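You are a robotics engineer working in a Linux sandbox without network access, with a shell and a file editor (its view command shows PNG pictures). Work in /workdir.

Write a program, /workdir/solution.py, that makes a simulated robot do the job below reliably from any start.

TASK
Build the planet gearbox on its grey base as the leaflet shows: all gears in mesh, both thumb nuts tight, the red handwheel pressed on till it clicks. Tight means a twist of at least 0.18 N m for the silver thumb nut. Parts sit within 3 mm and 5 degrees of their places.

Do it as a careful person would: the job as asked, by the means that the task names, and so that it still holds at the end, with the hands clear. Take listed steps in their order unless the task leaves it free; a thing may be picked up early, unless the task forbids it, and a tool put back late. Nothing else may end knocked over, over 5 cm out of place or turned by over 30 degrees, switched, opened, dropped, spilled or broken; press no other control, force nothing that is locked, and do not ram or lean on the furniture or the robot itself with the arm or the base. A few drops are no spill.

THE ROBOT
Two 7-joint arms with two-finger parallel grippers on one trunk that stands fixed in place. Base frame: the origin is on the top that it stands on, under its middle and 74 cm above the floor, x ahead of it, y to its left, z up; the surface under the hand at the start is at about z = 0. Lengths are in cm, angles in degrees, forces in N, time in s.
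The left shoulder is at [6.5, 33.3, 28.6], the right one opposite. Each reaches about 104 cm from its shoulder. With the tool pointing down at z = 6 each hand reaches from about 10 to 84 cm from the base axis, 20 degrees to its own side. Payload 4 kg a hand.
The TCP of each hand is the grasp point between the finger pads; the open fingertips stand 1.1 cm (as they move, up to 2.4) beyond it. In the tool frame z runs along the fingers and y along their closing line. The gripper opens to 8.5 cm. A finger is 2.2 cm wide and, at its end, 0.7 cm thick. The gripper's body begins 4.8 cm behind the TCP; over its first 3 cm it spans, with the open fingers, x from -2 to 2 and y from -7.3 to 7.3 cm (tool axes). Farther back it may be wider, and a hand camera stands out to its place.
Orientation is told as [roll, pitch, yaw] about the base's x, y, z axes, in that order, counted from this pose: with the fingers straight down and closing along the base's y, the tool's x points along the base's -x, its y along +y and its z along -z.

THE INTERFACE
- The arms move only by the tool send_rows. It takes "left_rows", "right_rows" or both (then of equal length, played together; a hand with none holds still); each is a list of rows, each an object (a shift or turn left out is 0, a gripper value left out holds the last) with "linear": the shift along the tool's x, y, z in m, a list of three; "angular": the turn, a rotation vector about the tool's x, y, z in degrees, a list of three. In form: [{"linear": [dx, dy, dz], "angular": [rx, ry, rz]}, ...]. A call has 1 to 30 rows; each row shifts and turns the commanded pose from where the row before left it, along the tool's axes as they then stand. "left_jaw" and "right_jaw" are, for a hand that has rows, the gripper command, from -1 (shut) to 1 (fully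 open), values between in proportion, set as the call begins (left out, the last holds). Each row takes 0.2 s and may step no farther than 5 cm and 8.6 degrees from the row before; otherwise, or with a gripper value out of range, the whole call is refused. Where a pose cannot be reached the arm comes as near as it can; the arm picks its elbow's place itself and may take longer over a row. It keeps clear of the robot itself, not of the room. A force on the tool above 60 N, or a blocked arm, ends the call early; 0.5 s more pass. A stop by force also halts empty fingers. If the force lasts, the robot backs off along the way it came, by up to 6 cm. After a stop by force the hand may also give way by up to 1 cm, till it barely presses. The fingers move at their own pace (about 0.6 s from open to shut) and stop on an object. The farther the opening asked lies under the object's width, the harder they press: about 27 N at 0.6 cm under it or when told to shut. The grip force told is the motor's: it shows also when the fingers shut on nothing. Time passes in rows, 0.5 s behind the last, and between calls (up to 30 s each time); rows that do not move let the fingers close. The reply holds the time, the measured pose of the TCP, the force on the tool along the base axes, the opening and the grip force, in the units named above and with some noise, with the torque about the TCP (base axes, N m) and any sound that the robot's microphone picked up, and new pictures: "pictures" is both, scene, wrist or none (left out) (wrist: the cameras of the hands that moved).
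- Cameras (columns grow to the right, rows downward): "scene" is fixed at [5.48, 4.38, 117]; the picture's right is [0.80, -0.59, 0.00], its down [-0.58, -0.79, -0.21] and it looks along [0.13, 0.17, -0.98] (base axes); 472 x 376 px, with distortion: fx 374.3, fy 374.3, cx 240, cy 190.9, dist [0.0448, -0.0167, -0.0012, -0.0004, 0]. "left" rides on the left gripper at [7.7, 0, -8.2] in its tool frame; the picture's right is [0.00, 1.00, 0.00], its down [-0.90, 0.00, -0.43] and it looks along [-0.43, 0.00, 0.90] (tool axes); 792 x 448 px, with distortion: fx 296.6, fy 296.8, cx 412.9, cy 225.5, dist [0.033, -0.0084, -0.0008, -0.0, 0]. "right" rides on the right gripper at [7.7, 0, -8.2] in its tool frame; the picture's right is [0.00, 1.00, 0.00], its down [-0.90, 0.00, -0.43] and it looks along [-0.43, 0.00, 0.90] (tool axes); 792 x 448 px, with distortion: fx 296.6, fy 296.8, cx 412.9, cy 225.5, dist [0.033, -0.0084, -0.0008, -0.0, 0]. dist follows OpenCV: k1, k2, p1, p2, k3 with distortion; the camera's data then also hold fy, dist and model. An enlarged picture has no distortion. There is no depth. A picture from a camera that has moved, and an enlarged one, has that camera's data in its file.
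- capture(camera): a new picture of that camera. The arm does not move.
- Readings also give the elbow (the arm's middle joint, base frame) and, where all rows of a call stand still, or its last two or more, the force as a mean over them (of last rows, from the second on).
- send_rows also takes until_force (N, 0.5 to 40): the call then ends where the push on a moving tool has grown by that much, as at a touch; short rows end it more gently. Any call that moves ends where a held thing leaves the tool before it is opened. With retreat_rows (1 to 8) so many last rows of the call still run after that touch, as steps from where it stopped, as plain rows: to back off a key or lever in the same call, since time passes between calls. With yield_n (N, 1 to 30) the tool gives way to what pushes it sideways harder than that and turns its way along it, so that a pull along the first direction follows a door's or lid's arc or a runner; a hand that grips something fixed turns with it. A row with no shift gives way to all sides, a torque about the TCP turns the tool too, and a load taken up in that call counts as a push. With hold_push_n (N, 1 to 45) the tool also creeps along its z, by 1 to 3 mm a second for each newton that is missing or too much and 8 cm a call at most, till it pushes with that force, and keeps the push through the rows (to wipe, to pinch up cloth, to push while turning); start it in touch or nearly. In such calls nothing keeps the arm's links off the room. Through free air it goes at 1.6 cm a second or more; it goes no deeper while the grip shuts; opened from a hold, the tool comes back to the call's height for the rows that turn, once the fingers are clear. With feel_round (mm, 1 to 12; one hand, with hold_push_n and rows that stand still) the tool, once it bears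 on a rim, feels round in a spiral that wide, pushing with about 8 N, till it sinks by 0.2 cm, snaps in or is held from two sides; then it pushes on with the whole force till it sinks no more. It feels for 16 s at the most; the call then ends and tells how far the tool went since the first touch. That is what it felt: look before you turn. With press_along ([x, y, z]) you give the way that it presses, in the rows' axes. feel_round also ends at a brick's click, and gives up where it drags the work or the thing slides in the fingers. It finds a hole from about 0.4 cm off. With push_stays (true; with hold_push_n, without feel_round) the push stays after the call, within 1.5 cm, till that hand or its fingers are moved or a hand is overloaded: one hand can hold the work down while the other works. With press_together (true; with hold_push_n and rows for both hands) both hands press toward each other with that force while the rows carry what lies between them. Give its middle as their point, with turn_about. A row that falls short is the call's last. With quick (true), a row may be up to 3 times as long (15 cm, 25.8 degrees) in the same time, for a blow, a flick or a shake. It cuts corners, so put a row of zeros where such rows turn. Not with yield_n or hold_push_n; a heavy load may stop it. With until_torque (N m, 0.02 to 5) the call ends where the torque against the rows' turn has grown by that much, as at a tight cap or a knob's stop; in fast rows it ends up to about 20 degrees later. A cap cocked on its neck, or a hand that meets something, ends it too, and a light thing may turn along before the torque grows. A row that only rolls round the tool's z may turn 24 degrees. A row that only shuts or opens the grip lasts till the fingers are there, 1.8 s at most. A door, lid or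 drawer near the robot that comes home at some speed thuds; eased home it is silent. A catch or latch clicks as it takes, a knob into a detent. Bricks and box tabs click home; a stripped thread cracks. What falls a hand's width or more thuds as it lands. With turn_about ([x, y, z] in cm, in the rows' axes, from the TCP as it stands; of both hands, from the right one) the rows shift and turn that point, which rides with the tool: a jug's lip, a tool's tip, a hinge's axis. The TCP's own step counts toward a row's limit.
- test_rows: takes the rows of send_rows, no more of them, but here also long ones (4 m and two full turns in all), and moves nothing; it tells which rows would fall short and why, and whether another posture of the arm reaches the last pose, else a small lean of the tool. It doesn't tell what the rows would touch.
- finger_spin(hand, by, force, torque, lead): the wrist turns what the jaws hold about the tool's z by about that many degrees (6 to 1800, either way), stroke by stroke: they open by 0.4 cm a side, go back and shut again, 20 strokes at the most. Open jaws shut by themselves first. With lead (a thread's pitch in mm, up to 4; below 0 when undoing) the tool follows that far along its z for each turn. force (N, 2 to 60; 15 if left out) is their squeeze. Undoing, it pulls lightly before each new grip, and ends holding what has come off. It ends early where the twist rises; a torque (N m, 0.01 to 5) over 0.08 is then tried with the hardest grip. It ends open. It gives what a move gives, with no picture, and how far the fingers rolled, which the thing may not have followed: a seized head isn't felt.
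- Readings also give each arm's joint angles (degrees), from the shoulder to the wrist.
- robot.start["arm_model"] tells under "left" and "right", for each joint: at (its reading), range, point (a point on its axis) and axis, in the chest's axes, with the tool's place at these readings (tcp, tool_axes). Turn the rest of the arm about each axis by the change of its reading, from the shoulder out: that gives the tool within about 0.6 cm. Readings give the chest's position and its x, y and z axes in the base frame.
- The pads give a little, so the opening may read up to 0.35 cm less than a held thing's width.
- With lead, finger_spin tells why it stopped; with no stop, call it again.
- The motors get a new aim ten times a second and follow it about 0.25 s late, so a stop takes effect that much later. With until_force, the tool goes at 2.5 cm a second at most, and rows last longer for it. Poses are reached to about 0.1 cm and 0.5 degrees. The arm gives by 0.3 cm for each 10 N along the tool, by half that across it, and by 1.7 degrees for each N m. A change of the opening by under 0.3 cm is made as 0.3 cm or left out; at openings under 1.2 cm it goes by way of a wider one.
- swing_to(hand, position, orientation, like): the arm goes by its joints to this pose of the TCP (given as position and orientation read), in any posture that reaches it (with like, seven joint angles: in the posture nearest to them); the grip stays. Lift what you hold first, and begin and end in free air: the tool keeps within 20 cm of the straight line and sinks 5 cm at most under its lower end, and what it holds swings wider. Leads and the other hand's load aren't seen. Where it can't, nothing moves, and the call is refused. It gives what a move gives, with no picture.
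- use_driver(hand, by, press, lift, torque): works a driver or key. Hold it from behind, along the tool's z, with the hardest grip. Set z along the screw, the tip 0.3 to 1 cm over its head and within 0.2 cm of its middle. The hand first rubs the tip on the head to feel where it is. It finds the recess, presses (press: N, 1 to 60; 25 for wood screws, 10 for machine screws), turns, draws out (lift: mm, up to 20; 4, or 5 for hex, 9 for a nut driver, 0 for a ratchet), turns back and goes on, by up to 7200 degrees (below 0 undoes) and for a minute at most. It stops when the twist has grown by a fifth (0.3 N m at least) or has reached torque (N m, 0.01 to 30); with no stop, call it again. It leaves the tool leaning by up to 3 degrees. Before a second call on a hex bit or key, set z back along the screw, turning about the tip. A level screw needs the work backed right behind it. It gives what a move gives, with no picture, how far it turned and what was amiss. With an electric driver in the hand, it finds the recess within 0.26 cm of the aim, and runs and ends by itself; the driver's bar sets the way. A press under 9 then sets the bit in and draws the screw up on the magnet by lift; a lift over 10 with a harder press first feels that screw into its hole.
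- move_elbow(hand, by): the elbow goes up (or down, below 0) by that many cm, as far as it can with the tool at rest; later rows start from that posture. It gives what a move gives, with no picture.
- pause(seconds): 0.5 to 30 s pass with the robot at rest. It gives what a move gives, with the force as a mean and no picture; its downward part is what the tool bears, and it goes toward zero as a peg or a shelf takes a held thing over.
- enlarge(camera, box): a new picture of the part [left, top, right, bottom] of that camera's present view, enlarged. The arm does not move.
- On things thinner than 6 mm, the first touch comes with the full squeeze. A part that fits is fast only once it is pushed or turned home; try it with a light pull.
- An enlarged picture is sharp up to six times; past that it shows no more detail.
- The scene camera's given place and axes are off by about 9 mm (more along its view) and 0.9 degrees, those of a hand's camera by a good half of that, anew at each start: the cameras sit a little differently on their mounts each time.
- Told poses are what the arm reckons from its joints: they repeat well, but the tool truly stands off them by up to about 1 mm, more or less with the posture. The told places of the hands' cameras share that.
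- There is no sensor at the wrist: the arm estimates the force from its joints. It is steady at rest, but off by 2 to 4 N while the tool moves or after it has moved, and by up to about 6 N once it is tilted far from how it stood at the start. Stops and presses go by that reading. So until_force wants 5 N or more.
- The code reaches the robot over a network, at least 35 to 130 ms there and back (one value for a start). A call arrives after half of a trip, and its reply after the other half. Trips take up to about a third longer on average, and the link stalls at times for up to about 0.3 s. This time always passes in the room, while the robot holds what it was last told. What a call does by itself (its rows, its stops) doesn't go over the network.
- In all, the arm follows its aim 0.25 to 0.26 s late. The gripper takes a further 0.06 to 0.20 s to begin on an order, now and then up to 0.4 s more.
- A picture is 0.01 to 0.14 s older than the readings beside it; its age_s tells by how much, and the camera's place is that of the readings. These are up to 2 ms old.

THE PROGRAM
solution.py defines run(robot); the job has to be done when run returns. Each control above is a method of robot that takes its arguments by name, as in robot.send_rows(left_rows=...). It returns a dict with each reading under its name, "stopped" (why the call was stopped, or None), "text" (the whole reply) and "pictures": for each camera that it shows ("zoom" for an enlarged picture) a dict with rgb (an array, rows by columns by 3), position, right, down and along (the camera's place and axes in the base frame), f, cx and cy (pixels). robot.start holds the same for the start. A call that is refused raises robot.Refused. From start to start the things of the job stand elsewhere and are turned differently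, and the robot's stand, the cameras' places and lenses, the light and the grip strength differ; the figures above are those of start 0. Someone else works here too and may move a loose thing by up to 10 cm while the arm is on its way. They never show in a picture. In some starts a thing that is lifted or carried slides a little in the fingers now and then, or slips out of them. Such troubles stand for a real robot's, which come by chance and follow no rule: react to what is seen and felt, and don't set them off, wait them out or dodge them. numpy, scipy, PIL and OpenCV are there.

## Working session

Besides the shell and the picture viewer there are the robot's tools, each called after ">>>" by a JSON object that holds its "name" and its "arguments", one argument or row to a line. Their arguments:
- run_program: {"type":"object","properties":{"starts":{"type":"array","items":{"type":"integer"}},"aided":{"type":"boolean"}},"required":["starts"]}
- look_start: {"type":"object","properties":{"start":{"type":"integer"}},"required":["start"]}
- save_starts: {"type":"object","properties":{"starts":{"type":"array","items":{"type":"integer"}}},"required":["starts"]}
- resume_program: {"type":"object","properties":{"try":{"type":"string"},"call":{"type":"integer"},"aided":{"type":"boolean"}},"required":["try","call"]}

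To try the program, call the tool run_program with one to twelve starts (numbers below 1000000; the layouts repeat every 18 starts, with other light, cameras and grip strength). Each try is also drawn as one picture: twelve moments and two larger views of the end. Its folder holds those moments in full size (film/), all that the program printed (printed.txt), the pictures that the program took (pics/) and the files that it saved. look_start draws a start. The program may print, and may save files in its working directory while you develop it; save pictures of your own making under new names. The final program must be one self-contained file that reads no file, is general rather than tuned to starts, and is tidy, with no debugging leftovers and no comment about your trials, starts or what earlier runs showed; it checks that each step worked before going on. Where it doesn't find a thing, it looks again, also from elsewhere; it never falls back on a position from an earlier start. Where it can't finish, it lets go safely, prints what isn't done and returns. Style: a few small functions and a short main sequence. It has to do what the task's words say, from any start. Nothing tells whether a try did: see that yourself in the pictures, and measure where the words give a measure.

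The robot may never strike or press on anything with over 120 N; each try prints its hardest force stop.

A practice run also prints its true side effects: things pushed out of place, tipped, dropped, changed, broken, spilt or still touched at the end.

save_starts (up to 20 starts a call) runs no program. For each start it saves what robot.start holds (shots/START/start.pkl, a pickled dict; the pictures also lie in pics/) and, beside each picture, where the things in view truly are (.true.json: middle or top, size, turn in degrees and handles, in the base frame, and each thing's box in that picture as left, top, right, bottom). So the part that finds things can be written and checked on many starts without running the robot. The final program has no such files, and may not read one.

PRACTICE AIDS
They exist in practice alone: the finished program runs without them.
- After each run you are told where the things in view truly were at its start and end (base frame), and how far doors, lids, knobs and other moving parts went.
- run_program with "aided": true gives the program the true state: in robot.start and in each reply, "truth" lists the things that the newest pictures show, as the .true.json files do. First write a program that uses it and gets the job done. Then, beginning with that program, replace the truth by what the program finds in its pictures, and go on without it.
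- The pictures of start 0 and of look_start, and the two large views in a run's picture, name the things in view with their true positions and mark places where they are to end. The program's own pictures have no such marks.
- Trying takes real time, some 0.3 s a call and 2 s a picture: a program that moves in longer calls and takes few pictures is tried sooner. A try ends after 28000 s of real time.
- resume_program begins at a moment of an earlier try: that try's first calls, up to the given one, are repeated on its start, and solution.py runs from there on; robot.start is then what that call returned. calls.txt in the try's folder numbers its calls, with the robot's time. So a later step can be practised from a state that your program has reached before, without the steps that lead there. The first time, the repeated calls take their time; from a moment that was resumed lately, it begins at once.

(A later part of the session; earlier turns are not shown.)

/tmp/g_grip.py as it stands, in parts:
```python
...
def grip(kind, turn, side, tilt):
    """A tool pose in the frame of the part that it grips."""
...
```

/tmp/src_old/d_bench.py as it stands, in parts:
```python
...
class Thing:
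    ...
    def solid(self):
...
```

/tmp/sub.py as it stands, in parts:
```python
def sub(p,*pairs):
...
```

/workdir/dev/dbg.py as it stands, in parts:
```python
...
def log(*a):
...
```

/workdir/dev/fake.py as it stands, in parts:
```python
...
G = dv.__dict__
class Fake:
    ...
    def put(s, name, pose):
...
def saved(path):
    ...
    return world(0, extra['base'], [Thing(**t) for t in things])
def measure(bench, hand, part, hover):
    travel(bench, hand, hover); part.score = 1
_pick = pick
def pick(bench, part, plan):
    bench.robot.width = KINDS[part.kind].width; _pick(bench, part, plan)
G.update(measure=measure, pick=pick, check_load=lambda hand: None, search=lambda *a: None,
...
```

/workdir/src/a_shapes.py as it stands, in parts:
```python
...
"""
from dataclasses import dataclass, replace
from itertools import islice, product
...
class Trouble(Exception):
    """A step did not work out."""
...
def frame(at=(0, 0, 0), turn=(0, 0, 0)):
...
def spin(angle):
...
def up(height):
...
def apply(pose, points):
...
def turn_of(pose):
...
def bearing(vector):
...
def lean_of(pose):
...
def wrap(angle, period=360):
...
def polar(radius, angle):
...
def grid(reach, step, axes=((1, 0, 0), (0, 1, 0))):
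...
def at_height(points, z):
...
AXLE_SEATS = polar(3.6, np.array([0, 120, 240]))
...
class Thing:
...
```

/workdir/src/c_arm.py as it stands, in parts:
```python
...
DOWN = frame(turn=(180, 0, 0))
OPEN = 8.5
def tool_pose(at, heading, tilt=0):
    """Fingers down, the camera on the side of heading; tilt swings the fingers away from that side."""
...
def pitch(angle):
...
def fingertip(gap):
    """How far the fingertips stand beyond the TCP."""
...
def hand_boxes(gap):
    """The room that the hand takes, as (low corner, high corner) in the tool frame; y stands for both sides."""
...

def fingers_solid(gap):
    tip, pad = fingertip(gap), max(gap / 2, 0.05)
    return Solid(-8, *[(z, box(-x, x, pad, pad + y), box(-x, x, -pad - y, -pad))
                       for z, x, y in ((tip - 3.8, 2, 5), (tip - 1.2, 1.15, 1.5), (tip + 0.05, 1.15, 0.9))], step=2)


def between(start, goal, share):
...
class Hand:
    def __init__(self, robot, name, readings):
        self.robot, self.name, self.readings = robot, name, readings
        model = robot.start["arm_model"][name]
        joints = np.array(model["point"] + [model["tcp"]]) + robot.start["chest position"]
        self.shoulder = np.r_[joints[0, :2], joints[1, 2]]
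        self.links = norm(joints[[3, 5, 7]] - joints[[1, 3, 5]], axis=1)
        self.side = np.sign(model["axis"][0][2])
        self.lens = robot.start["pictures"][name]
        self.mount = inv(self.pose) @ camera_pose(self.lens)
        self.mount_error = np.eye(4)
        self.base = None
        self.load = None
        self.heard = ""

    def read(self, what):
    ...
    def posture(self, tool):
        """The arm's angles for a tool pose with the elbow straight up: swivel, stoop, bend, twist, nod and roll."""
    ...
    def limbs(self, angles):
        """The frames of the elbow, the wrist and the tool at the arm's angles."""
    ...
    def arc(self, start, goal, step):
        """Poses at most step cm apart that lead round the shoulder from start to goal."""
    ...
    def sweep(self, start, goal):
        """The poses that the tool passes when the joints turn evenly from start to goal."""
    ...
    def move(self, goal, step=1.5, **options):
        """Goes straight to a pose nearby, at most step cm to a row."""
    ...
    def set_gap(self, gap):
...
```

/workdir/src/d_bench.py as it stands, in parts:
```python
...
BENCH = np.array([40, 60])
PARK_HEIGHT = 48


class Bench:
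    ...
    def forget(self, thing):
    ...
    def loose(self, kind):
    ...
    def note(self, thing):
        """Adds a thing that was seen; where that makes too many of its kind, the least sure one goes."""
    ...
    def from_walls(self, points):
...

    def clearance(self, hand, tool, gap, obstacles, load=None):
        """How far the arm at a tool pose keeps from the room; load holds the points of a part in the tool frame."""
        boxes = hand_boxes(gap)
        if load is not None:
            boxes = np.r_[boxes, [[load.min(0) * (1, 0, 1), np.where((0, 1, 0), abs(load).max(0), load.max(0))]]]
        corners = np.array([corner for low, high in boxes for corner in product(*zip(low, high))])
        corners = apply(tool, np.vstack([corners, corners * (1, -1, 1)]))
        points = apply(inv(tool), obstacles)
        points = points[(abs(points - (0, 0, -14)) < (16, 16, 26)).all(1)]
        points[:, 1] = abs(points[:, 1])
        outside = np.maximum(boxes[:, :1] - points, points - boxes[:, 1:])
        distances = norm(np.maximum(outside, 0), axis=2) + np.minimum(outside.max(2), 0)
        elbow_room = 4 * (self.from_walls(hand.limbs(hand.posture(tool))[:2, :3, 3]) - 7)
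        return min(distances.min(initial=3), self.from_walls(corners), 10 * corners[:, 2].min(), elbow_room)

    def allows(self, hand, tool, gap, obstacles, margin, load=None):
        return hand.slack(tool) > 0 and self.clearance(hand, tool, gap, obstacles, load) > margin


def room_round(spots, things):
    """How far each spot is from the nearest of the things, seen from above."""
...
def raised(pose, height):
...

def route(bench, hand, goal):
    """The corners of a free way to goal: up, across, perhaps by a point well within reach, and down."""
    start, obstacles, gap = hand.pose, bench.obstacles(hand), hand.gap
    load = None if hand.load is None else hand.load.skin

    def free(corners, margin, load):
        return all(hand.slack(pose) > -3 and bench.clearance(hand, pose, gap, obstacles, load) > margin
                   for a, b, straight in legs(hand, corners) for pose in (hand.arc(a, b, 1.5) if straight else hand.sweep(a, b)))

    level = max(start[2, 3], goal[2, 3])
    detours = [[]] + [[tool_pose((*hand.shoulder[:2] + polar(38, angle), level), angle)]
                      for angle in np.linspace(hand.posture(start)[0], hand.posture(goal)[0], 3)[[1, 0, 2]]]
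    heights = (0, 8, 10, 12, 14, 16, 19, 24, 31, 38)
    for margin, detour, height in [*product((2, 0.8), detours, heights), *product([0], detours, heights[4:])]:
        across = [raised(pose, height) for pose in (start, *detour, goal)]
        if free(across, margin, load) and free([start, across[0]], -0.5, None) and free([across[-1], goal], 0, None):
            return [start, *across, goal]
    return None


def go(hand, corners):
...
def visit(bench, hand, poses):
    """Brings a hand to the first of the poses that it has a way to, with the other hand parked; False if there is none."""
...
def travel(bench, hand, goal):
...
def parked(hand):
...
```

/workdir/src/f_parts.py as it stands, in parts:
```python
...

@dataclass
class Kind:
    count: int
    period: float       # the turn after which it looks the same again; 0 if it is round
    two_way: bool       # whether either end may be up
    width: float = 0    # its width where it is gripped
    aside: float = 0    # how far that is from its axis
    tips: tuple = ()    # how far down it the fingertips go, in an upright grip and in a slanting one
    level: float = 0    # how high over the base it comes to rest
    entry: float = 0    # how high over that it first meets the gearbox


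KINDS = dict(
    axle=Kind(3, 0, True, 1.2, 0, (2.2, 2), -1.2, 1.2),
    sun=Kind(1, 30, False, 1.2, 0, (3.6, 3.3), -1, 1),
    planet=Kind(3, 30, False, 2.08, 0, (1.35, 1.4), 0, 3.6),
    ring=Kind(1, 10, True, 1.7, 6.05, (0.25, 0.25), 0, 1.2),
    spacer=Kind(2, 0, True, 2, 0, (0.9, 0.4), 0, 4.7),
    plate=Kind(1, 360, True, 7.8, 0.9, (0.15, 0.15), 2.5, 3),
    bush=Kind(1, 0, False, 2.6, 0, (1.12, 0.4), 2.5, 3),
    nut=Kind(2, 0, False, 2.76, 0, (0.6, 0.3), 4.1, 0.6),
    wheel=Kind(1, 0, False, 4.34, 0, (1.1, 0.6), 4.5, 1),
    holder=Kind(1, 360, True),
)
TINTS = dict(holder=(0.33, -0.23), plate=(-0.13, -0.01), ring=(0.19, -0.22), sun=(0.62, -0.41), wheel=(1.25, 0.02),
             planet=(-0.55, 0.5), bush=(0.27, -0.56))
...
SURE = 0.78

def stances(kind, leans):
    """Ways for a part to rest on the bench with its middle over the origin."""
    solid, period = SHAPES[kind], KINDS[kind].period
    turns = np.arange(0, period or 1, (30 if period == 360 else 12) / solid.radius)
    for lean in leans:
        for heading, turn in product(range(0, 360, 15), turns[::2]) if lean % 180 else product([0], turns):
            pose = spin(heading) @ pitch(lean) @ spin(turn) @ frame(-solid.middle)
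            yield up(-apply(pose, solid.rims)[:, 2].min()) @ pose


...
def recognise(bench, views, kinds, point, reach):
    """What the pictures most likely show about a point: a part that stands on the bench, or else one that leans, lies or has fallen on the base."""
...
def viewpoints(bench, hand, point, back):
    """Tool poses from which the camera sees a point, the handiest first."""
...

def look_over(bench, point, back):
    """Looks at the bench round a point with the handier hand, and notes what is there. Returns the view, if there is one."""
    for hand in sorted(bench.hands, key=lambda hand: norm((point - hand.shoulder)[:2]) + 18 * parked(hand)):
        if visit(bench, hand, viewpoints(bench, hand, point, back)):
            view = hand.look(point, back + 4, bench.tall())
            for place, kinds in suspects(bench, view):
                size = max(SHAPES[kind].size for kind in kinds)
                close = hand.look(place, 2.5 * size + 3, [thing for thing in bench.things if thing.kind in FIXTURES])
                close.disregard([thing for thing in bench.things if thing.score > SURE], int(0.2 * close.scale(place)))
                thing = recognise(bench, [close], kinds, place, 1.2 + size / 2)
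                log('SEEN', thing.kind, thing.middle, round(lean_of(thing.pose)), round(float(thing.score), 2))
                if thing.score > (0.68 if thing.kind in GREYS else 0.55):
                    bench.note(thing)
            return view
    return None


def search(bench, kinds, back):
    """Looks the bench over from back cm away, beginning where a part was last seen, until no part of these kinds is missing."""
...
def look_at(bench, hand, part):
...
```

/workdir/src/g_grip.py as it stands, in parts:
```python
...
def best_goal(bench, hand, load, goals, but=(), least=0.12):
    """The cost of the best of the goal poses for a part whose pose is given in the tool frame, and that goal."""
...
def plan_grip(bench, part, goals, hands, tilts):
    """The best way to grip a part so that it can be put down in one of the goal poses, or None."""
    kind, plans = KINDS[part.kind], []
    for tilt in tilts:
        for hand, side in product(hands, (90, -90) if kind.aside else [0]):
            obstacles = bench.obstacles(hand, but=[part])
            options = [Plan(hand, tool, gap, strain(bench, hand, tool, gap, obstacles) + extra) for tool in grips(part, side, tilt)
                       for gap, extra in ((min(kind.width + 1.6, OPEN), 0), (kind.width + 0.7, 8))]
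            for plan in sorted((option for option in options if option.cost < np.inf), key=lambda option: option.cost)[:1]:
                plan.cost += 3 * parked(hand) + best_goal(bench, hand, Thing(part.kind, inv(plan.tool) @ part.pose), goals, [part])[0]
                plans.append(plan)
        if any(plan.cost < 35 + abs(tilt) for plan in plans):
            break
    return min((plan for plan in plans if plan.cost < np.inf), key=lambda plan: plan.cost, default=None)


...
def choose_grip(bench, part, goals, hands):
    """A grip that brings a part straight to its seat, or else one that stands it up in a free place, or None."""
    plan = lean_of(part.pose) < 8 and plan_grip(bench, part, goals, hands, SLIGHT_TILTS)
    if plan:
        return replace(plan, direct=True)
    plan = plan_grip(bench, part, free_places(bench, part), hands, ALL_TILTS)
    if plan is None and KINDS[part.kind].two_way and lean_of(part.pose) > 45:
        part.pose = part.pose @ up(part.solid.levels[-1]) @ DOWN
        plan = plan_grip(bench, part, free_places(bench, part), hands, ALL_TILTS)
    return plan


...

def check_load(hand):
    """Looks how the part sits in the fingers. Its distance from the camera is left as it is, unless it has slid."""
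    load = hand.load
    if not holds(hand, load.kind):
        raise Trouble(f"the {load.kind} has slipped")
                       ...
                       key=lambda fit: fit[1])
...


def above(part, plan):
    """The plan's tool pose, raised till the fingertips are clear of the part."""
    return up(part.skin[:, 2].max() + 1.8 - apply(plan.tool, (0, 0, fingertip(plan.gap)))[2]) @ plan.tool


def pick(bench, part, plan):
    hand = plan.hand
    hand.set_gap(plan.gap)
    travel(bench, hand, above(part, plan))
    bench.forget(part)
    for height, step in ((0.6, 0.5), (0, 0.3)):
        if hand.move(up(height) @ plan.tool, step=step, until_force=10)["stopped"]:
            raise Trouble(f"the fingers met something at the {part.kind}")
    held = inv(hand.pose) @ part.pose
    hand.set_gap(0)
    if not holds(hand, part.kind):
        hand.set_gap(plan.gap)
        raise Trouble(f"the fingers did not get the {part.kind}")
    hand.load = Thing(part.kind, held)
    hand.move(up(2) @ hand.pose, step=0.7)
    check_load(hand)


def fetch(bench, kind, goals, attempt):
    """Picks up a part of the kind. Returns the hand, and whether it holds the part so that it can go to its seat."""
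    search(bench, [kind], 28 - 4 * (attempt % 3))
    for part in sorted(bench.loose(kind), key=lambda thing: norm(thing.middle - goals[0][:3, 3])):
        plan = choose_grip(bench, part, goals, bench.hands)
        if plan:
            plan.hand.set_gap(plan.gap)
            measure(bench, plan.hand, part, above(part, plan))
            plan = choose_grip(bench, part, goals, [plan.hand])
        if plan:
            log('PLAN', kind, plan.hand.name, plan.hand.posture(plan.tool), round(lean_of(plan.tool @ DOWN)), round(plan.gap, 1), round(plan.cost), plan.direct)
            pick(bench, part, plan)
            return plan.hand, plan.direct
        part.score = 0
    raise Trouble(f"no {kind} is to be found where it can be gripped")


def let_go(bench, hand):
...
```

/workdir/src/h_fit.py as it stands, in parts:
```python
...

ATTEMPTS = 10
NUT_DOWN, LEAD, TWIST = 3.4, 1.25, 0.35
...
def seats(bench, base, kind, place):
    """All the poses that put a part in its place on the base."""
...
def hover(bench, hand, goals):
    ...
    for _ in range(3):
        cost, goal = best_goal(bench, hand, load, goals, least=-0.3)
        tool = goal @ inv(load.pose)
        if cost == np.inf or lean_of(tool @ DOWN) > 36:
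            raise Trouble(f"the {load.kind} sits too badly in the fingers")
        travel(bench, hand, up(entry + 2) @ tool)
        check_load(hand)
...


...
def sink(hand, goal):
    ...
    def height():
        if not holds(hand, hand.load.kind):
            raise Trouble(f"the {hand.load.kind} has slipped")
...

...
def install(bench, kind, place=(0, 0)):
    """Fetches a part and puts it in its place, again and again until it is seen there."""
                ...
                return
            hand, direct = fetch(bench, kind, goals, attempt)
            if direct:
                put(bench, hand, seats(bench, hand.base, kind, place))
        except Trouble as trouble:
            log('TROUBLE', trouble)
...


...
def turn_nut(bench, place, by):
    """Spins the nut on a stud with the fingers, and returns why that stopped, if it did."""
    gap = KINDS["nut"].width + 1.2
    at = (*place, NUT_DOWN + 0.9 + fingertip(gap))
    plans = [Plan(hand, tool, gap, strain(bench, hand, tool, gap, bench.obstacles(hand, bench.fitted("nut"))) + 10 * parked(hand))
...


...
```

View /tmp/a.png

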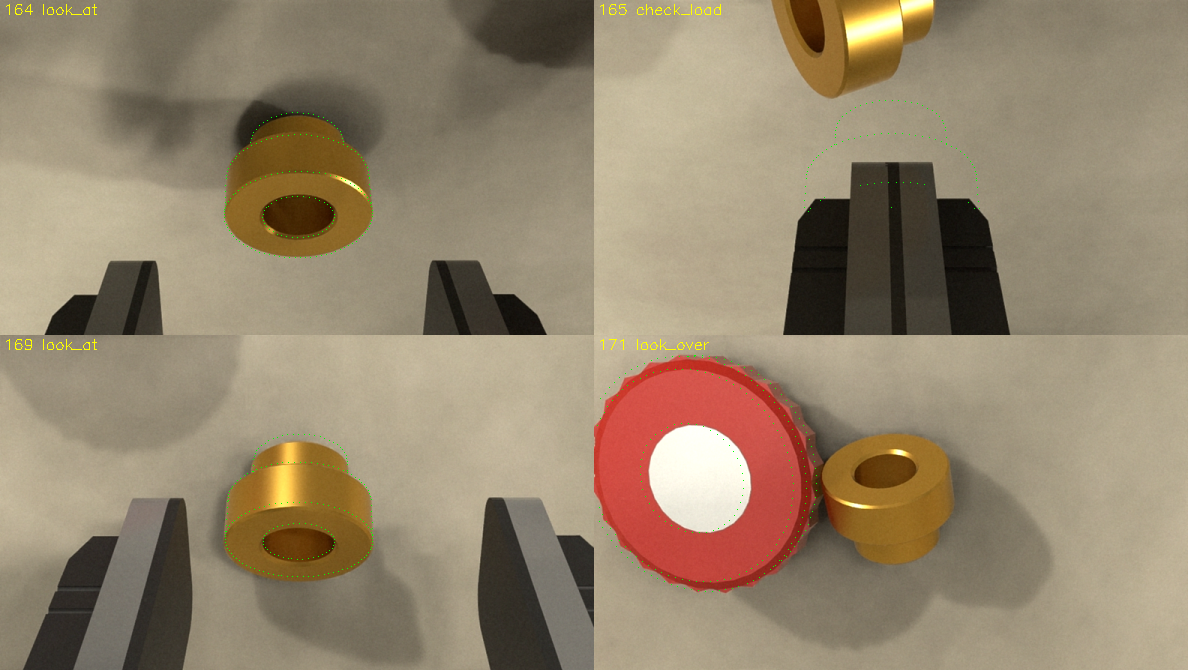

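```bash
cd /workdir && python3 - <<'E'
import sys; sys.path.insert(0,'/tmp')
from sub import sub
s=open('/workdir/src/f_parts.py').read()
old=s[s.index("@dataclass\nclass Kind"):s.index("TINTS =")]
new='''@dataclass
class Kind:
    count: int
    period: float       # the turn after which it looks the same again; 0 if it is round
    two_way: bool       # whether either end may be up
    bands: list = ()    # where it is gripped, as (width, from, to): the first for its seat, the last to move it about
    tips: float = 0     # how far down it the fingertips may go at its seat
    level: float = 0    # how high over the base it comes to rest
    entry: float = 0    # how high over that it first meets the gearbox
    aside: float = 0    # how far from its axis it is gripped


KINDS = dict(
    axle=Kind(3, 0, True, [(1.2, 0.9, 3.7)], 2.2, -1.2, 1.2),
    sun=Kind(1, 30, False, [(1.2, 3, 6.2)], 3.6, -1, 1),
    planet=Kind(3, 30, False, [(2.08, 1.2, 2.4), (4.05, 0, 1.2)], 1.35, 0, 3.6),
    ring=Kind(1, 10, True, [(1.7, 0, 1.4)], 0.25, 0, 1.2, aside=6.05),
    spacer=Kind(2, 0, True, [(2, 0, 2.5)], 0.9, 0, 4.7),
    plate=Kind(1, 360, True, [(7.8, 0, 0.9)], 0.15, 2.5, 3, aside=0.9),
    bush=Kind(1, 0, False, [(2.6, 0.9, 1.7)], 1.08, 2.5, 3),
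    nut=Kind(2, 0, False, [(2.76, 0.6, 1.7)], 0.6, 4.1, 0.6),
    wheel=Kind(1, 0, False, [(4.34, 1, 2.15)], 1.1, 4.5, 1),
    holder=Kind(1, 360, True),
)
'''
sub('f_parts.py',(old,new))

s=open('/workdir/src/d_bench.py').read()
old=s[s.index("    def clearance(self"):s.index("    def allows(")]
new='''    def clearance(self, hand, tool, gap, obstacles, load=None):
        """How far the arm at a tool pose keeps from the room; load holds the points of a part in the tool frame."""
        boxes = hand_boxes(gap)
        if load is not None:
            boxes = np.r_[boxes, [[load.min(0) * (1, 0, 1), np.where((0, 1, 0), abs(load).max(0), load.max(0))]]]
        corners = np.array([corner for low, high in boxes for corner in product(*zip(low, high))])
        corners = apply(tool, np.vstack([corners, corners * (1, -1, 1)]))
        elbow_room = 4 * (self.from_walls(hand.limbs(hand.posture(tool))[:2, :3, 3]) - 7)
        return min(from_boxes(boxes, apply(inv(tool), obstacles)), self.from_walls(corners), 10 * corners[:, 2].min(), elbow_room)

'''
old2=s[s.index("def route(bench"):s.index("def go(")]
new2='''def detour(start, goal, free):
    """Corners that lead round the tall things, or None: short moves are tried by chance from both ends until two can be joined."""
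    ways = [[[start]], [[goal]]]
    for end in [0, 1] * 150:
        way, other = CHANCE.choice(ways[end]), CHANCE.choice(ways[1 - end][-3:])
        pose = way[-1] @ frame(turn=-turn_of(DOWN @ spin(-bearing(way[-1][:, 1]) - 90) @ way[-1]) * CHANCE.random())
        pose = frame(pose[:3, 3] + (CHANCE.gauss(0, 7), CHANCE.gauss(0, 7), 0)) @ spin(CHANCE.gauss(0, 30)) @ frame(turn=turn_of(pose))
        if free([way[-1], pose]):
            ways[end].append(way + [pose])
            if free([pose, other[-1]]):
                return (way + [pose] + other[::-1])[::1 - 2 * end]
    return None


def route(bench, hand, goal):
    """The corners of a free way to goal, or None: up, across and down."""
    start, obstacles, gap = hand.pose, bench.obstacles(hand), hand.gap

    def free(corners, margin=0.4, load=hand.load and hand.load.skin):
        return all(hand.slack(pose) > -3 and bench.clearance(hand, pose, gap, obstacles, load) > margin
                   for a, b, straight in legs(hand, corners) for pose in (hand.arc(a, b, 1.5) if straight else hand.sweep(a, b)))

    heights = [height for height in (0, 8, 10, 12, 14, 16, 19, 24, 31, 38)
               if free([start, raised(start, height)], -0.5, None) and free([raised(goal, height), goal], 0, None)]
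    for margin, height in product((2, 0.8), heights):
        across = [raised(start, height), raised(goal, height)]
        if free(across, margin):
            return [start, *across, goal]
    height = min(heights, key=lambda height: abs(height - 19), default=0)
    across = heights and detour(raised(start, height), raised(goal, height), free)
    log('DETOUR', hand.name, len(across or []), len(heights))
    return [start, *across, goal] if across else None


'''
sub('d_bench.py',(old,new),(old2,new2),("PARK_HEIGHT = 48\n","PARK_HEIGHT = 48\nCHANCE = random.Random(0)\n"))
sub('a_shapes.py',("from dataclasses import","import random\nfrom dataclasses import"))
sub('c_arm.py',("def fingers_solid(gap):",'''def from_boxes(boxes, points):
    """How far points of the tool frame keep from the boxes, up to 3 cm; below 0 if they are inside."""
    points = points[(abs(points - (0, 0, -14)) < (16, 16, 26)).all(1)]
    points[:, 1] = abs(points[:, 1])
    outside = np.maximum(boxes[:, :1] - points, points - boxes[:, 1:])
    return (norm(np.maximum(outside, 0), axis=2) + np.minimum(outside.max(2), 0)).min(initial=3)


def fingers_solid(gap):'''),("        self.load = None\n","        self.load, self.width = None, 0\n"))
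sub('d_bench.py',("""        pose = way[-1] @ frame(turn=-turn_of(DOWN @ spin(-bearing(way[-1][:, 1]) - 90) @ way[-1]) * CHANCE.random())
        pose = frame(pose[:3, 3] + (CHANCE.gauss(0, 7), CHANCE.gauss(0, 7), 0)) @ spin(CHANCE.gauss(0, 30)) @ frame(turn=turn_of(pose))
""","""        upright = tool_pose(way[-1][:3, 3], bearing(way[-1][:, 1]) + 90 + CHANCE.gauss(0, 60))
        pose = frame((CHANCE.gauss(0, 7), CHANCE.gauss(0, 7), 0)) @ between(way[-1], upright, CHANCE.random())
"""))

s=open('/workdir/src/g_grip.py').read()
check=s[s.index("def check_load(hand):"):s.index("def above(")].replace("holds(hand, load.kind)","holds(hand)")
open('/workdir/src/g_grip.py','w').write('''

# ---------------------------------------------------------------- choosing a grip

@dataclass
class Plan:
    hand: Hand
    tool: np.ndarray
    width: float
    gap: float
    cost: float
    direct: bool = False


def grips(part, band, side, tilt, lean):
    """Tool poses all round a part, each with the length of the band that lies between the pads.

    The fingertips stay off what it rests on, now and when it is put down so far leaning (None: in its seat).
    """
    kind, (width, low, high) = KINDS[part.kind], band
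    aim = tool_pose((kind.aside, 0, (low + high) / 2), side, tilt)
    shifts = grid(1.5, 0.06, [(1, 0, 0), (0, 0, 1)])
    line = apply(inv(aim), [(kind.aside, 0, z) for z in np.linspace(low, high, 40)]) - shifts[:, None]
    covered = (high - low) * ((abs(line[..., 0]) < 0.8) & (line[..., 2] < -0.05)).mean(1)
    corners = apply(aim, shifts[:, None] + list(product((-1.1, 1.1), (-width / 2 - 0.8, width / 2 + 0.8), [0])))
    upward = (spin(side) @ pitch(np.sign(tilt) * (lean or 0)))[:3, 2]
    lowest = kind.tips if lean is None else (part.solid.skin @ upward).min() + 0.15
    merit = (covered > 0.45) * ((corners @ upward).min(1) > lowest) * (covered - 0.2 * norm(shifts, axis=1) + 1)
    floor = max(0, part.skin[:, 2].min()) + 0.14
    for turn in dict(plate=[0], ring=range(5, 360, 10)).get(part.kind, bearing(part.pose[2]) + np.arange(0, 360, 15)):
        pose = part.pose @ spin(turn)
        if lean_of(pose @ aim @ DOWN) < 66:
            merits = merit * (apply(pose, corners)[..., 2].min(1) > floor)
            tool = pose @ aim @ frame(shifts[merits.argmax()]) @ up(-fingertip(width))
            if merits.any() and from_boxes(hand_boxes(width + 0.2), apply(inv(tool), part.skin)) > -0.06:
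                yield tool, covered[merits.argmax()]


def strain(bench, hand, tool, gap, obstacles, least=0.12):
    """How awkward it is to bring the hand down to a tool pose; infinite if it is out of reach or has less than the least room."""
    slack, room = min(hand.slack(up(height) @ tool) for height in (0, 6)), 1.2
    for height in (0, 1.5, 3, 6):
        if slack > 1 and room > least:
            room = min(room, bench.clearance(hand, up(height) @ tool, gap, obstacles))
    if slack <= 1 or room <= least:
        return np.inf
    return 10 / (room - least + 0.12) + 40 / min(slack, 12) + lean_of(tool @ DOWN) / 2 + abs(hand.posture(tool)[[1, 5]]).sum() / 100


def ranked_goals(bench, hand, held, width, goals, but=(), least=0.12):
    """The goal poses that a hand can bring a part to, as (cost, goal), the best first; held is its pose in the tool frame."""
    obstacles = bench.obstacles(hand, but)
    costs = [strain(bench, hand, goal @ inv(held), min(width + 0.8, OPEN), obstacles, least) for goal in goals]
    return [(costs[k], goals[k]) for k in np.argsort(costs) if costs[k] < np.inf]


def free_places(bench, part, held, lean):
    """Poses for a part, so far leaning and with the fingers level, in a few roomy places that are nearby and in easy reach."""
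    spots = bench.spots(4, 10)
    room = room_round(spots, [thing for thing in bench.things if thing is not part]) - part.solid.size
    awkward = sum(abs(norm((spots - hand.shoulder)[:, :2], axis=1) - 48) > 19 for hand in bench.hands)
    cost, places = norm(spots - part.middle, axis=1) / 12 + 3 * awkward - np.minimum(room, 7) + 100 * (room < 2.5), []
    stance = min((pitch(angle) @ spin(90 - bearing(held[1])) for angle in (lean, -lean)), key=lambda pose: (pose @ inv(held))[2, 2])
    for _ in range(4):
        spot = spots[cost.argmin()]
        cost[norm(spots - spot, axis=1) < 7] += 10
        places += [frame(spot) @ spin(heading) @ grounded(part.solid, stance) for heading in range(0, 360, 20)]
    return places


def plan_grip(bench, part, hands, lean=None, goals=None):
    """The best way to grip a part so that it can go to one of the goal poses, or be put down so far leaning; or None."""
    kind, plans = KINDS[part.kind], []
    band, slants = (kind.bands[0], (0, 12, -12, 24, -24)) if goals else (kind.bands[-1], range(-60, 61, 10))
    tilts = {wrap(sign * (lean or 0) + slant) for sign in (1, -1) for slant in slants}
    for tilt in sorted(tilts, key=lambda tilt: np.hypot(abs(tilt) - (lean or 0), abs(tilt) - lean_of(part.pose))):
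        for side in (90, -90) if kind.aside else [0]:
            tools = list(grips(part, band, side, tilt, lean))
            for hand in hands:
                obstacles = bench.obstacles(hand, but=[part])
                options = [Plan(hand, tool, band[0], gap, strain(bench, hand, tool, gap, obstacles) + 4 / covered + extra, bool(goals))
                           for tool, covered in tools for gap, extra in ((min(band[0] + 1.6, OPEN), 0), (band[0] + 0.7, 8))]
                for plan in sorted((option for option in options if option.cost < np.inf), key=lambda option: option.cost)[:1]:
                    held = inv(plan.tool) @ part.pose
                    ends = ranked_goals(bench, hand, held, plan.width, goals or free_places(bench, part, held, lean), [part])
                    plans += [replace(plan, cost=plan.cost + cost + 3 * parked(hand)) for cost, _ in ends[:1]]
        if any(plan.cost < 42 + abs(abs(tilt) - (lean or 0)) + abs(abs(tilt) - lean_of(part.pose)) for plan in plans):
            break
    return min(plans, key=lambda plan: plan.cost, default=None)


def resting_leans(kind):
    """How a part may be put down: standing if that can be done, else lying."""
    return [0] + [180] * KINDS[kind].two_way + [105 if kind == "sun" else 90] * (not KINDS[kind].aside)


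def choose_grip(bench, part, goals, hands):
    """A grip that brings a part straight to its seat, or else to a free place; or None."""
    plan = plan_grip(bench, part, hands, goals=goals) if lean_of(part.pose) < 8 else None
    for lean in resting_leans(part.kind):
        plan = plan or plan_grip(bench, part, hands, lean)
    return plan


# ---------------------------------------------------------------- taking up and putting down

def holds(hand):
    return -0.45 < hand.gap - hand.width < 0.3


'''+check+'''def above(part, plan):
    """The plan's tool pose, raised till the fingertips are clear of the part."""
    return up(part.skin[:, 2].max() + 1.8 - apply(plan.tool, (0, 0, fingertip(plan.gap)))[2]) @ plan.tool


def pick(bench, part, plan):
    hand = plan.hand
    hand.set_gap(plan.gap)
    travel(bench, hand, above(part, plan))
    bench.forget(part)
    for height, step in ((0.6, 0.5), (0, 0.3)):
        if hand.move(up(height) @ plan.tool, step=step, until_force=10)["stopped"]:
            raise Trouble(f"the fingers met something at the {part.kind}")
    held, hand.width = inv(hand.pose) @ part.pose, plan.width
    hand.set_gap(0)
    if not holds(hand):
        hand.set_gap(plan.gap)
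        raise Trouble(f"the fingers did not get the {part.kind}")
    hand.load = Thing(part.kind, held)
    hand.move(up(2) @ hand.pose, step=0.7)
    check_load(hand)


def draw_out(bench, part):
    """Draws a part that cannot be gripped a little way into the open, with the shut fingertips on its top."""
    skin, ways = part.skin, at_height(polar(1, np.arange(0, 360, 20)), 0)
    others = [thing for thing in bench.things if thing is not part and thing.skin[:, 2].max() > skin[:, 2].min() + 0.5]
    way = max(ways, key=lambda way: sum(room_round(skin + far * way, others).min() + min(bench.from_walls(skin + far * way), 10) / far
                                        for far in (1, 2, 4)))
    top = skin[skin[:, 2] > skin[:, 2].max() - 0.1].mean(0) + 0.3 * way
    tools = [tool_pose(top, heading, tilt) @ up(-fingertip(0)) for heading in range(0, 360, 30) for tilt in (0, 20, -20)]
    cost, hand, tool = min(((sum(strain(bench, hand, frame(far * way) @ tool, 0, bench.obstacles(hand, [part])) for far in (0, 4)), hand, tool)
                            for hand in bench.hands for tool in tools), key=lambda option: option[0])
    log('DRAW', part.kind, top, way, round(cost, 1))
    if cost < np.inf:
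        hand.set_gap(0)
        travel(bench, hand, up(2) @ tool)
        bench.forget(part)
        hand.move(up(-0.4) @ tool, step=0.15, until_force=5)
        hand.move(frame(4 * way) @ hand.pose, step=0.3, hold_push_n=5)
        hand.move(up(4) @ hand.pose, step=0.8)


def fetch(bench, kind, goals, attempt):
    """Picks up a part of the kind, and returns the plan of its grip."""
    search(bench, [kind], 28 - 4 * (attempt % 3))
    for part in sorted(bench.loose(kind), key=lambda thing: norm(thing.middle - goals[0][:3, 3]) + 100 * (thing.score < SURE)):
        plan = choose_grip(bench, part, goals, bench.hands)
        measure(bench, part, plan and plan.hand, plan and above(part, plan))
        plan = plan and choose_grip(bench, part, goals, [plan.hand]) or choose_grip(bench, part, goals, bench.hands)
        if plan:
            log('PLAN', kind, plan.hand.name, plan.hand.posture(plan.tool), round(lean_of(plan.tool @ DOWN)), round(plan.gap, 1), round(plan.cost), plan.direct)
            pick(bench, part, plan)
            return plan
    for part in bench.loose(kind)[:1]:
        part.score = 0
        draw_out(bench, part)
    raise Trouble(f"no {kind} is to be found where it can be gripped")


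def let_go(bench, hand):
    load, hand.load = hand.load, None
    bench.last_seen = apply(hand.pose, load.middle)
    hand.set_gap(min(hand.width + 0.8, OPEN))
    hand.move(up(5) @ hand.pose, step=0.8)


def resting_place(bench, hand):
    """A free place for the held part: where it stands, or else where it lies so that it can be stood up next."""
    kind, held = hand.load.kind, hand.load.pose
    for lean in resting_leans(kind):
        places = [up(1) @ place for place in free_places(bench, Thing(kind, hand.pose @ held), held, lean)]
        places = [up(-1) @ place for _, place in ranked_goals(bench, hand, held, hand.width, places, least=0.8)]
        for place in places:
            if lean % 180 == 0 or place is places[-1] or plan_grip(bench, Thing(kind, place), bench.hands, 0):
                return place
    raise Trouble(f"there is no place to put the {kind} down")


def set_aside(bench, hand):
    load, place = hand.load, resting_place(bench, hand)
    log('ASIDE', load.kind, place[:3, 3], round(lean_of(place)), hand.posture(place @ inv(load.pose)))
    travel(bench, hand, up(2) @ place @ inv(load.pose))
    if holds(hand):
        check_load(hand)
    hand.move(up(0.8) @ place @ inv(load.pose), step=0.4, until_force=8)
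    hand.move(up(-0.3) @ place @ inv(load.pose), step=0.12, until_force=5)
    let_go(bench, hand)
    bench.note(Thing(load.kind, place))


def empty_hands(bench):
    """Puts down what a hand still holds, or notes where it was lost."""
    for hand in bench.hands:
        if hand.load and hand.gap > 0.5:
            set_aside(bench, hand)
        elif hand.load:
            let_go(bench, hand)
''')
s=open('/workdir/src/f_parts.py').read()
old=s[s.index("def measure("):]
new='''def measure(bench, part, hand, hover):
    """Looks at a part from the side and then from the hover pose (or from any two sides), and corrects its pose."""
    hand = hand or handier(bench, part.middle)[0]
    back = 6 + part.solid.size
    hover = next(viewpoints(bench, hand, part.middle, back + 4), hand.pose) if hover is None else hover
    roll = hand.posture(hover)[5]
    sides = (pose for pose in viewpoints(bench, hand, part.middle, back) if 60 < abs(hand.posture(pose)[5] - roll) < 130)
    views = [look_at(bench, hand, part)] if visit(bench, hand, sides) else []
    travel(bench, hand, hover)
    found = recognise(bench, views + [look_at(bench, hand, part)], [part.kind], part.middle, 1.6)
    log('MEASURE', part.kind, found.middle, round(lean_of(found.pose), 1), round(float(found.score), 2), 'moved', found.middle - part.middle, len(views))
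    if found.score < 0.6:
        bench.forget(part)
        raise Trouble(f"a {part.kind} is not where it was")
    part.pose, part.score = found.pose, 1
'''
sub('f_parts.py',(old,new),
("""            pose = spin(heading) @ pitch(lean) @ spin(turn) @ frame(-solid.middle)
            yield up(-apply(pose, solid.rims)[:, 2].min()) @ pose
""","""            yield grounded(solid, spin(heading) @ pitch(lean) @ spin(turn))
"""),
("def stances(kind, leans):",'''def grounded(solid, turn):
    """The pose of a solid, so turned, that rests on the bench with its middle over the origin."""
    pose = turn @ frame(-solid.middle)
    return up(-apply(pose, solid.rims)[:, 2].min()) @ pose


def stances(kind, leans):'''),
('"""Ways for a part to rest on the bench with its middle over the origin."""','"""Ways for a part to rest on the bench."""'),
("    for hand in sorted(bench.hands, key=lambda hand: norm((point - hand.shoulder)[:2]) + 18 * parked(hand)):\n","    for hand in handier(bench, point):\n"),
("def look_over(bench, point, back):",'''def handier(bench, point):
    return sorted(bench.hands, key=lambda hand: norm((point - hand.shoulder)[:2]) + 18 * parked(hand))


def look_over(bench, point, back):'''))
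sub('g_grip.py',("""        measure(bench, part, plan and plan.hand, plan and above(part, plan))
""","""        if plan:
            plan.hand.set_gap(plan.gap)
        measure(bench, part, plan and plan.hand, plan and above(part, plan))
"""))
sub('h_fit.py',("ATTEMPTS = 10","ATTEMPTS = 14"),
("""        cost, goal = best_goal(bench, hand, load, goals, least=-0.3)
        tool = goal @ inv(load.pose)
        if cost == np.inf or lean_of(tool @ DOWN) > 36:
            raise Trouble(f"the {load.kind} sits too badly in the fingers")
""","""        ends = ranked_goals(bench, hand, load.pose, hand.width, goals, least=-0.3)
        if not ends or lean_of(load.pose @ DOWN) > 36:
            raise Trouble(f"the {load.kind} sits too badly in the fingers")
        goal = ends[0][1]
        tool = goal @ inv(load.pose)
"""),
("if not holds(hand, hand.load.kind):","if not holds(hand):"),
("""            hand, direct = fetch(bench, kind, goals, attempt)
            if direct:
                put(bench, hand, seats(bench, hand.base, kind, place))
""","""            plan = fetch(bench, kind, goals, attempt)
            if plan.direct:
                put(bench, plan.hand, seats(bench, plan.hand.base, kind, place))
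"""),
("""    gap = KINDS["nut"].width + 1.2
""","""    width = KINDS["nut"].bands[0][0]
    gap = width + 1.2
"""),("Plan(hand, tool, gap, strain(","Plan(hand, tool, width, gap, strain("))
E
python3 - <<'E'
s=open('/workdir/dev/fake.py').read()
s=s.replace("""def measure(bench, hand, part, hover):
    travel(bench, hand, hover); part.score = 1""","""def measure(bench, part, hand, hover):
    if hand:
        roll = hand.posture(hover)[5]
        visit(bench, hand, (pose for pose in viewpoints(bench, hand, part.middle, 6 + part.solid.size) if 60 < abs(hand.posture(pose)[5] - roll) < 130))
        travel(bench, hand, hover)
    part.score = 1""").replace("KINDS[part.kind].width;","plan.width;")
open('/workdir/dev/fake.py','w').write(s)
E
cat > /tmp/t11.py <<'E'
import sys; sys.path.insert(0,'/workdir/dev')
from fake import *
def lg(*a):
    if a[0] in ('PLAN','ASIDE','TROUBLE','DETOUR','DRAW'): print('  ',*[np.round(x) if isinstance(x,np.ndarray) else x for x in a])
G['log']=lg
for path,kind,place in (('022_start0/s_2.pkl','sun',(0,0)),('022_start14/s_2.pkl','sun',(0,0)),('022_start8/s_2.pkl','sun',(0,0)),('022_start7/s_5.pkl','planet',AXLE_SEATS[2]),('022_start5/s_10.pkl','bush',(0,0))):
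    b=saved(path); t=time.time(); print(path)
    try: install(b,kind,place)
    except Trouble as e: print('FAIL',e)
    print('   time',round(time.time()-t,1))
E
./mkd.sh; python3 /tmp/t11.py 2>&1 | cut -c1-140 | head -60
```

```text
1539 solution.py
022_start0/s_2.pkl
   PLAN sun right [  48.   61.   56.   -1.   62. -138.] 1 2.8 34 False
   ASIDE sun [ 57. -12.   3.] 105 [ 22.  41. 105.  -1.  24.   3.]
   DETOUR left 3 8
   DETOUR left 3 8
   PLAN sun left [ -68.   69.   70.   66.   63. -132.] 55 2.8 83 False
   ASIDE sun [ 54. -21.  -0.] 0 [-34.  58.  88. -99.  34. -46.]
   PLAN sun right [14. 42. 95. -0. 43. -5.] 0 2.8 32 True
   time 8.9
022_start14/s_2.pkl
   PLAN sun right [  0.  36. 116.   0.  31.   0.] 2 2.8 39 False
   ASIDE sun [ 54. -42.   3.] 105 [-21.  48.  88.  11.  50.  51.]
   PLAN sun right [ -37.   76.   50.   35.   98. -146.] 55 2.8 81 False
   ASIDE sun [ 54. -45.   0.] 0 [-44.  50. 114.  83.  50.  20.]
   PLAN sun right [-14.  42.  94.  -0.  44.   6.] 0 2.8 30 True
   time 9.6
022_start8/s_2.pkl
   DETOUR left 5 10
   DETOUR left 3 10
   PLAN sun left [-89.  42.  95.  -0.  43. -51.] 0 2.8 32 True
   time 4.2
022_start7/s_5.pkl
   PLAN planet left [ 65.  34. 136.  24.  32.   9.] 24 3.7 62 True
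   time 3.1
022_start5/s_10.pkl
   PLAN bush right [-56.  35. 132.   0.  33.   0.] 20 4.2 50 False
   ASIDE bush [ 25. -56.   0.] 0 [-53.  41. 113.   3.  46.   4.]
   PLAN bush right [-51.  31. 133.  -0.  16.  -3.] 0 4.2 65 True
   time 8.6
```

```bash
cd /workdir && ls && wc -l src/*.py solution.py && cat mk.sh mkd.sh ev.sh lg.sh && ls dev runs | head -80
```

```text
__pycache__
dev
ev.sh
lg.sh
mk.sh
mkd.sh
pics
runs
shots
solution.py
src
start0
sum.py
   224 src/a_shapes.py
   157 src/b_vision.py
   170 src/c_arm.py
   169 src/d_bench.py
    78 src/e_base.py
   184 src/f_parts.py
   232 src/g_grip.py
   185 src/h_fit.py
    59 src/i_main.py
  1539 solution.py
  2997 total
#!/bin/bash
# builds solution.py: the sources, then any development files given
cd /workdir; cat src/[a-z]_*.py "$@" > solution.py; python3 -m py_compile solution.py && wc -l solution.py
#!/bin/bash
# development build; optional: a saved state to resume from, and extra files
cd /workdir; r=$1; shift
./mk.sh dev/dbg.py dev/state.py dev/main.py "$@"
[ -n "$r" ] && sed -i "s#^RESUME = None#RESUME = '/workdir/runs/$r'#" solution.py
true
#!/bin/bash
# the notable events of a run
awk '/^=====/{step=$2" "$3} /^COUNT|^TROUBLE|^ASIDE|^SLID|^REFUSED|Traceback/{print step": "$0} /^PLAN/{if($NF=="False"||$(NF-3)!=0)print step": "$0} /^MEASURE/{s=$0; sub(/ moved.*/,"",s); n=split(s,a," "); if(a[n]<0.8)print step": "$0} /^SEAT/{if($NF<0.55 && step!~/gear/)print step": "$0}' /workdir/runs/$1/log.txt | sed 's/  */ /g' | uniq -c | sed 's/^ *1 //; s/^ *//' | cut -c1-${W:-140}
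#!/bin/bash
# the last run's log without swings and looks
d=${1:-$(ls -d /workdir/runs/* | tail -1)}
grep -v -e swing0 -e '  look' $d/log.txt | sed 's/ j \[[^]]*\]//; s/  */ /g; s/stopped in row/STOP/' | cut -c1-${W:-170}
dev:
dbg.py
dv.py
e1.py
e2.py
e3.py
e4.py
fake.py
lib0.py
main.py
mont.py
state.py
t1.py
t10.py
t11.py
t12.py
t13.py
t14.py
t15.py
t16.py
t17.py
t18.py
t19.py
t2.py
t20.py
t3.py
t4.py
t5.py
t6.py
t7.py
t8.py
t9.py
vis0.py
x1.npy

runs:
011_start1
012_start1
013_start1
014_start1
015_start0
015_start11
016_start0
016_start12
016_start14
016_start5
016_start7
016_start8
017_start1
018_start1
019_start0
019_start14
019_start2
019_start3
019_start5
019_start8
020_start1
021_start1
021_start3
022_start0
022_start12
022_start14
022_start5
022_start7
022_start8
```

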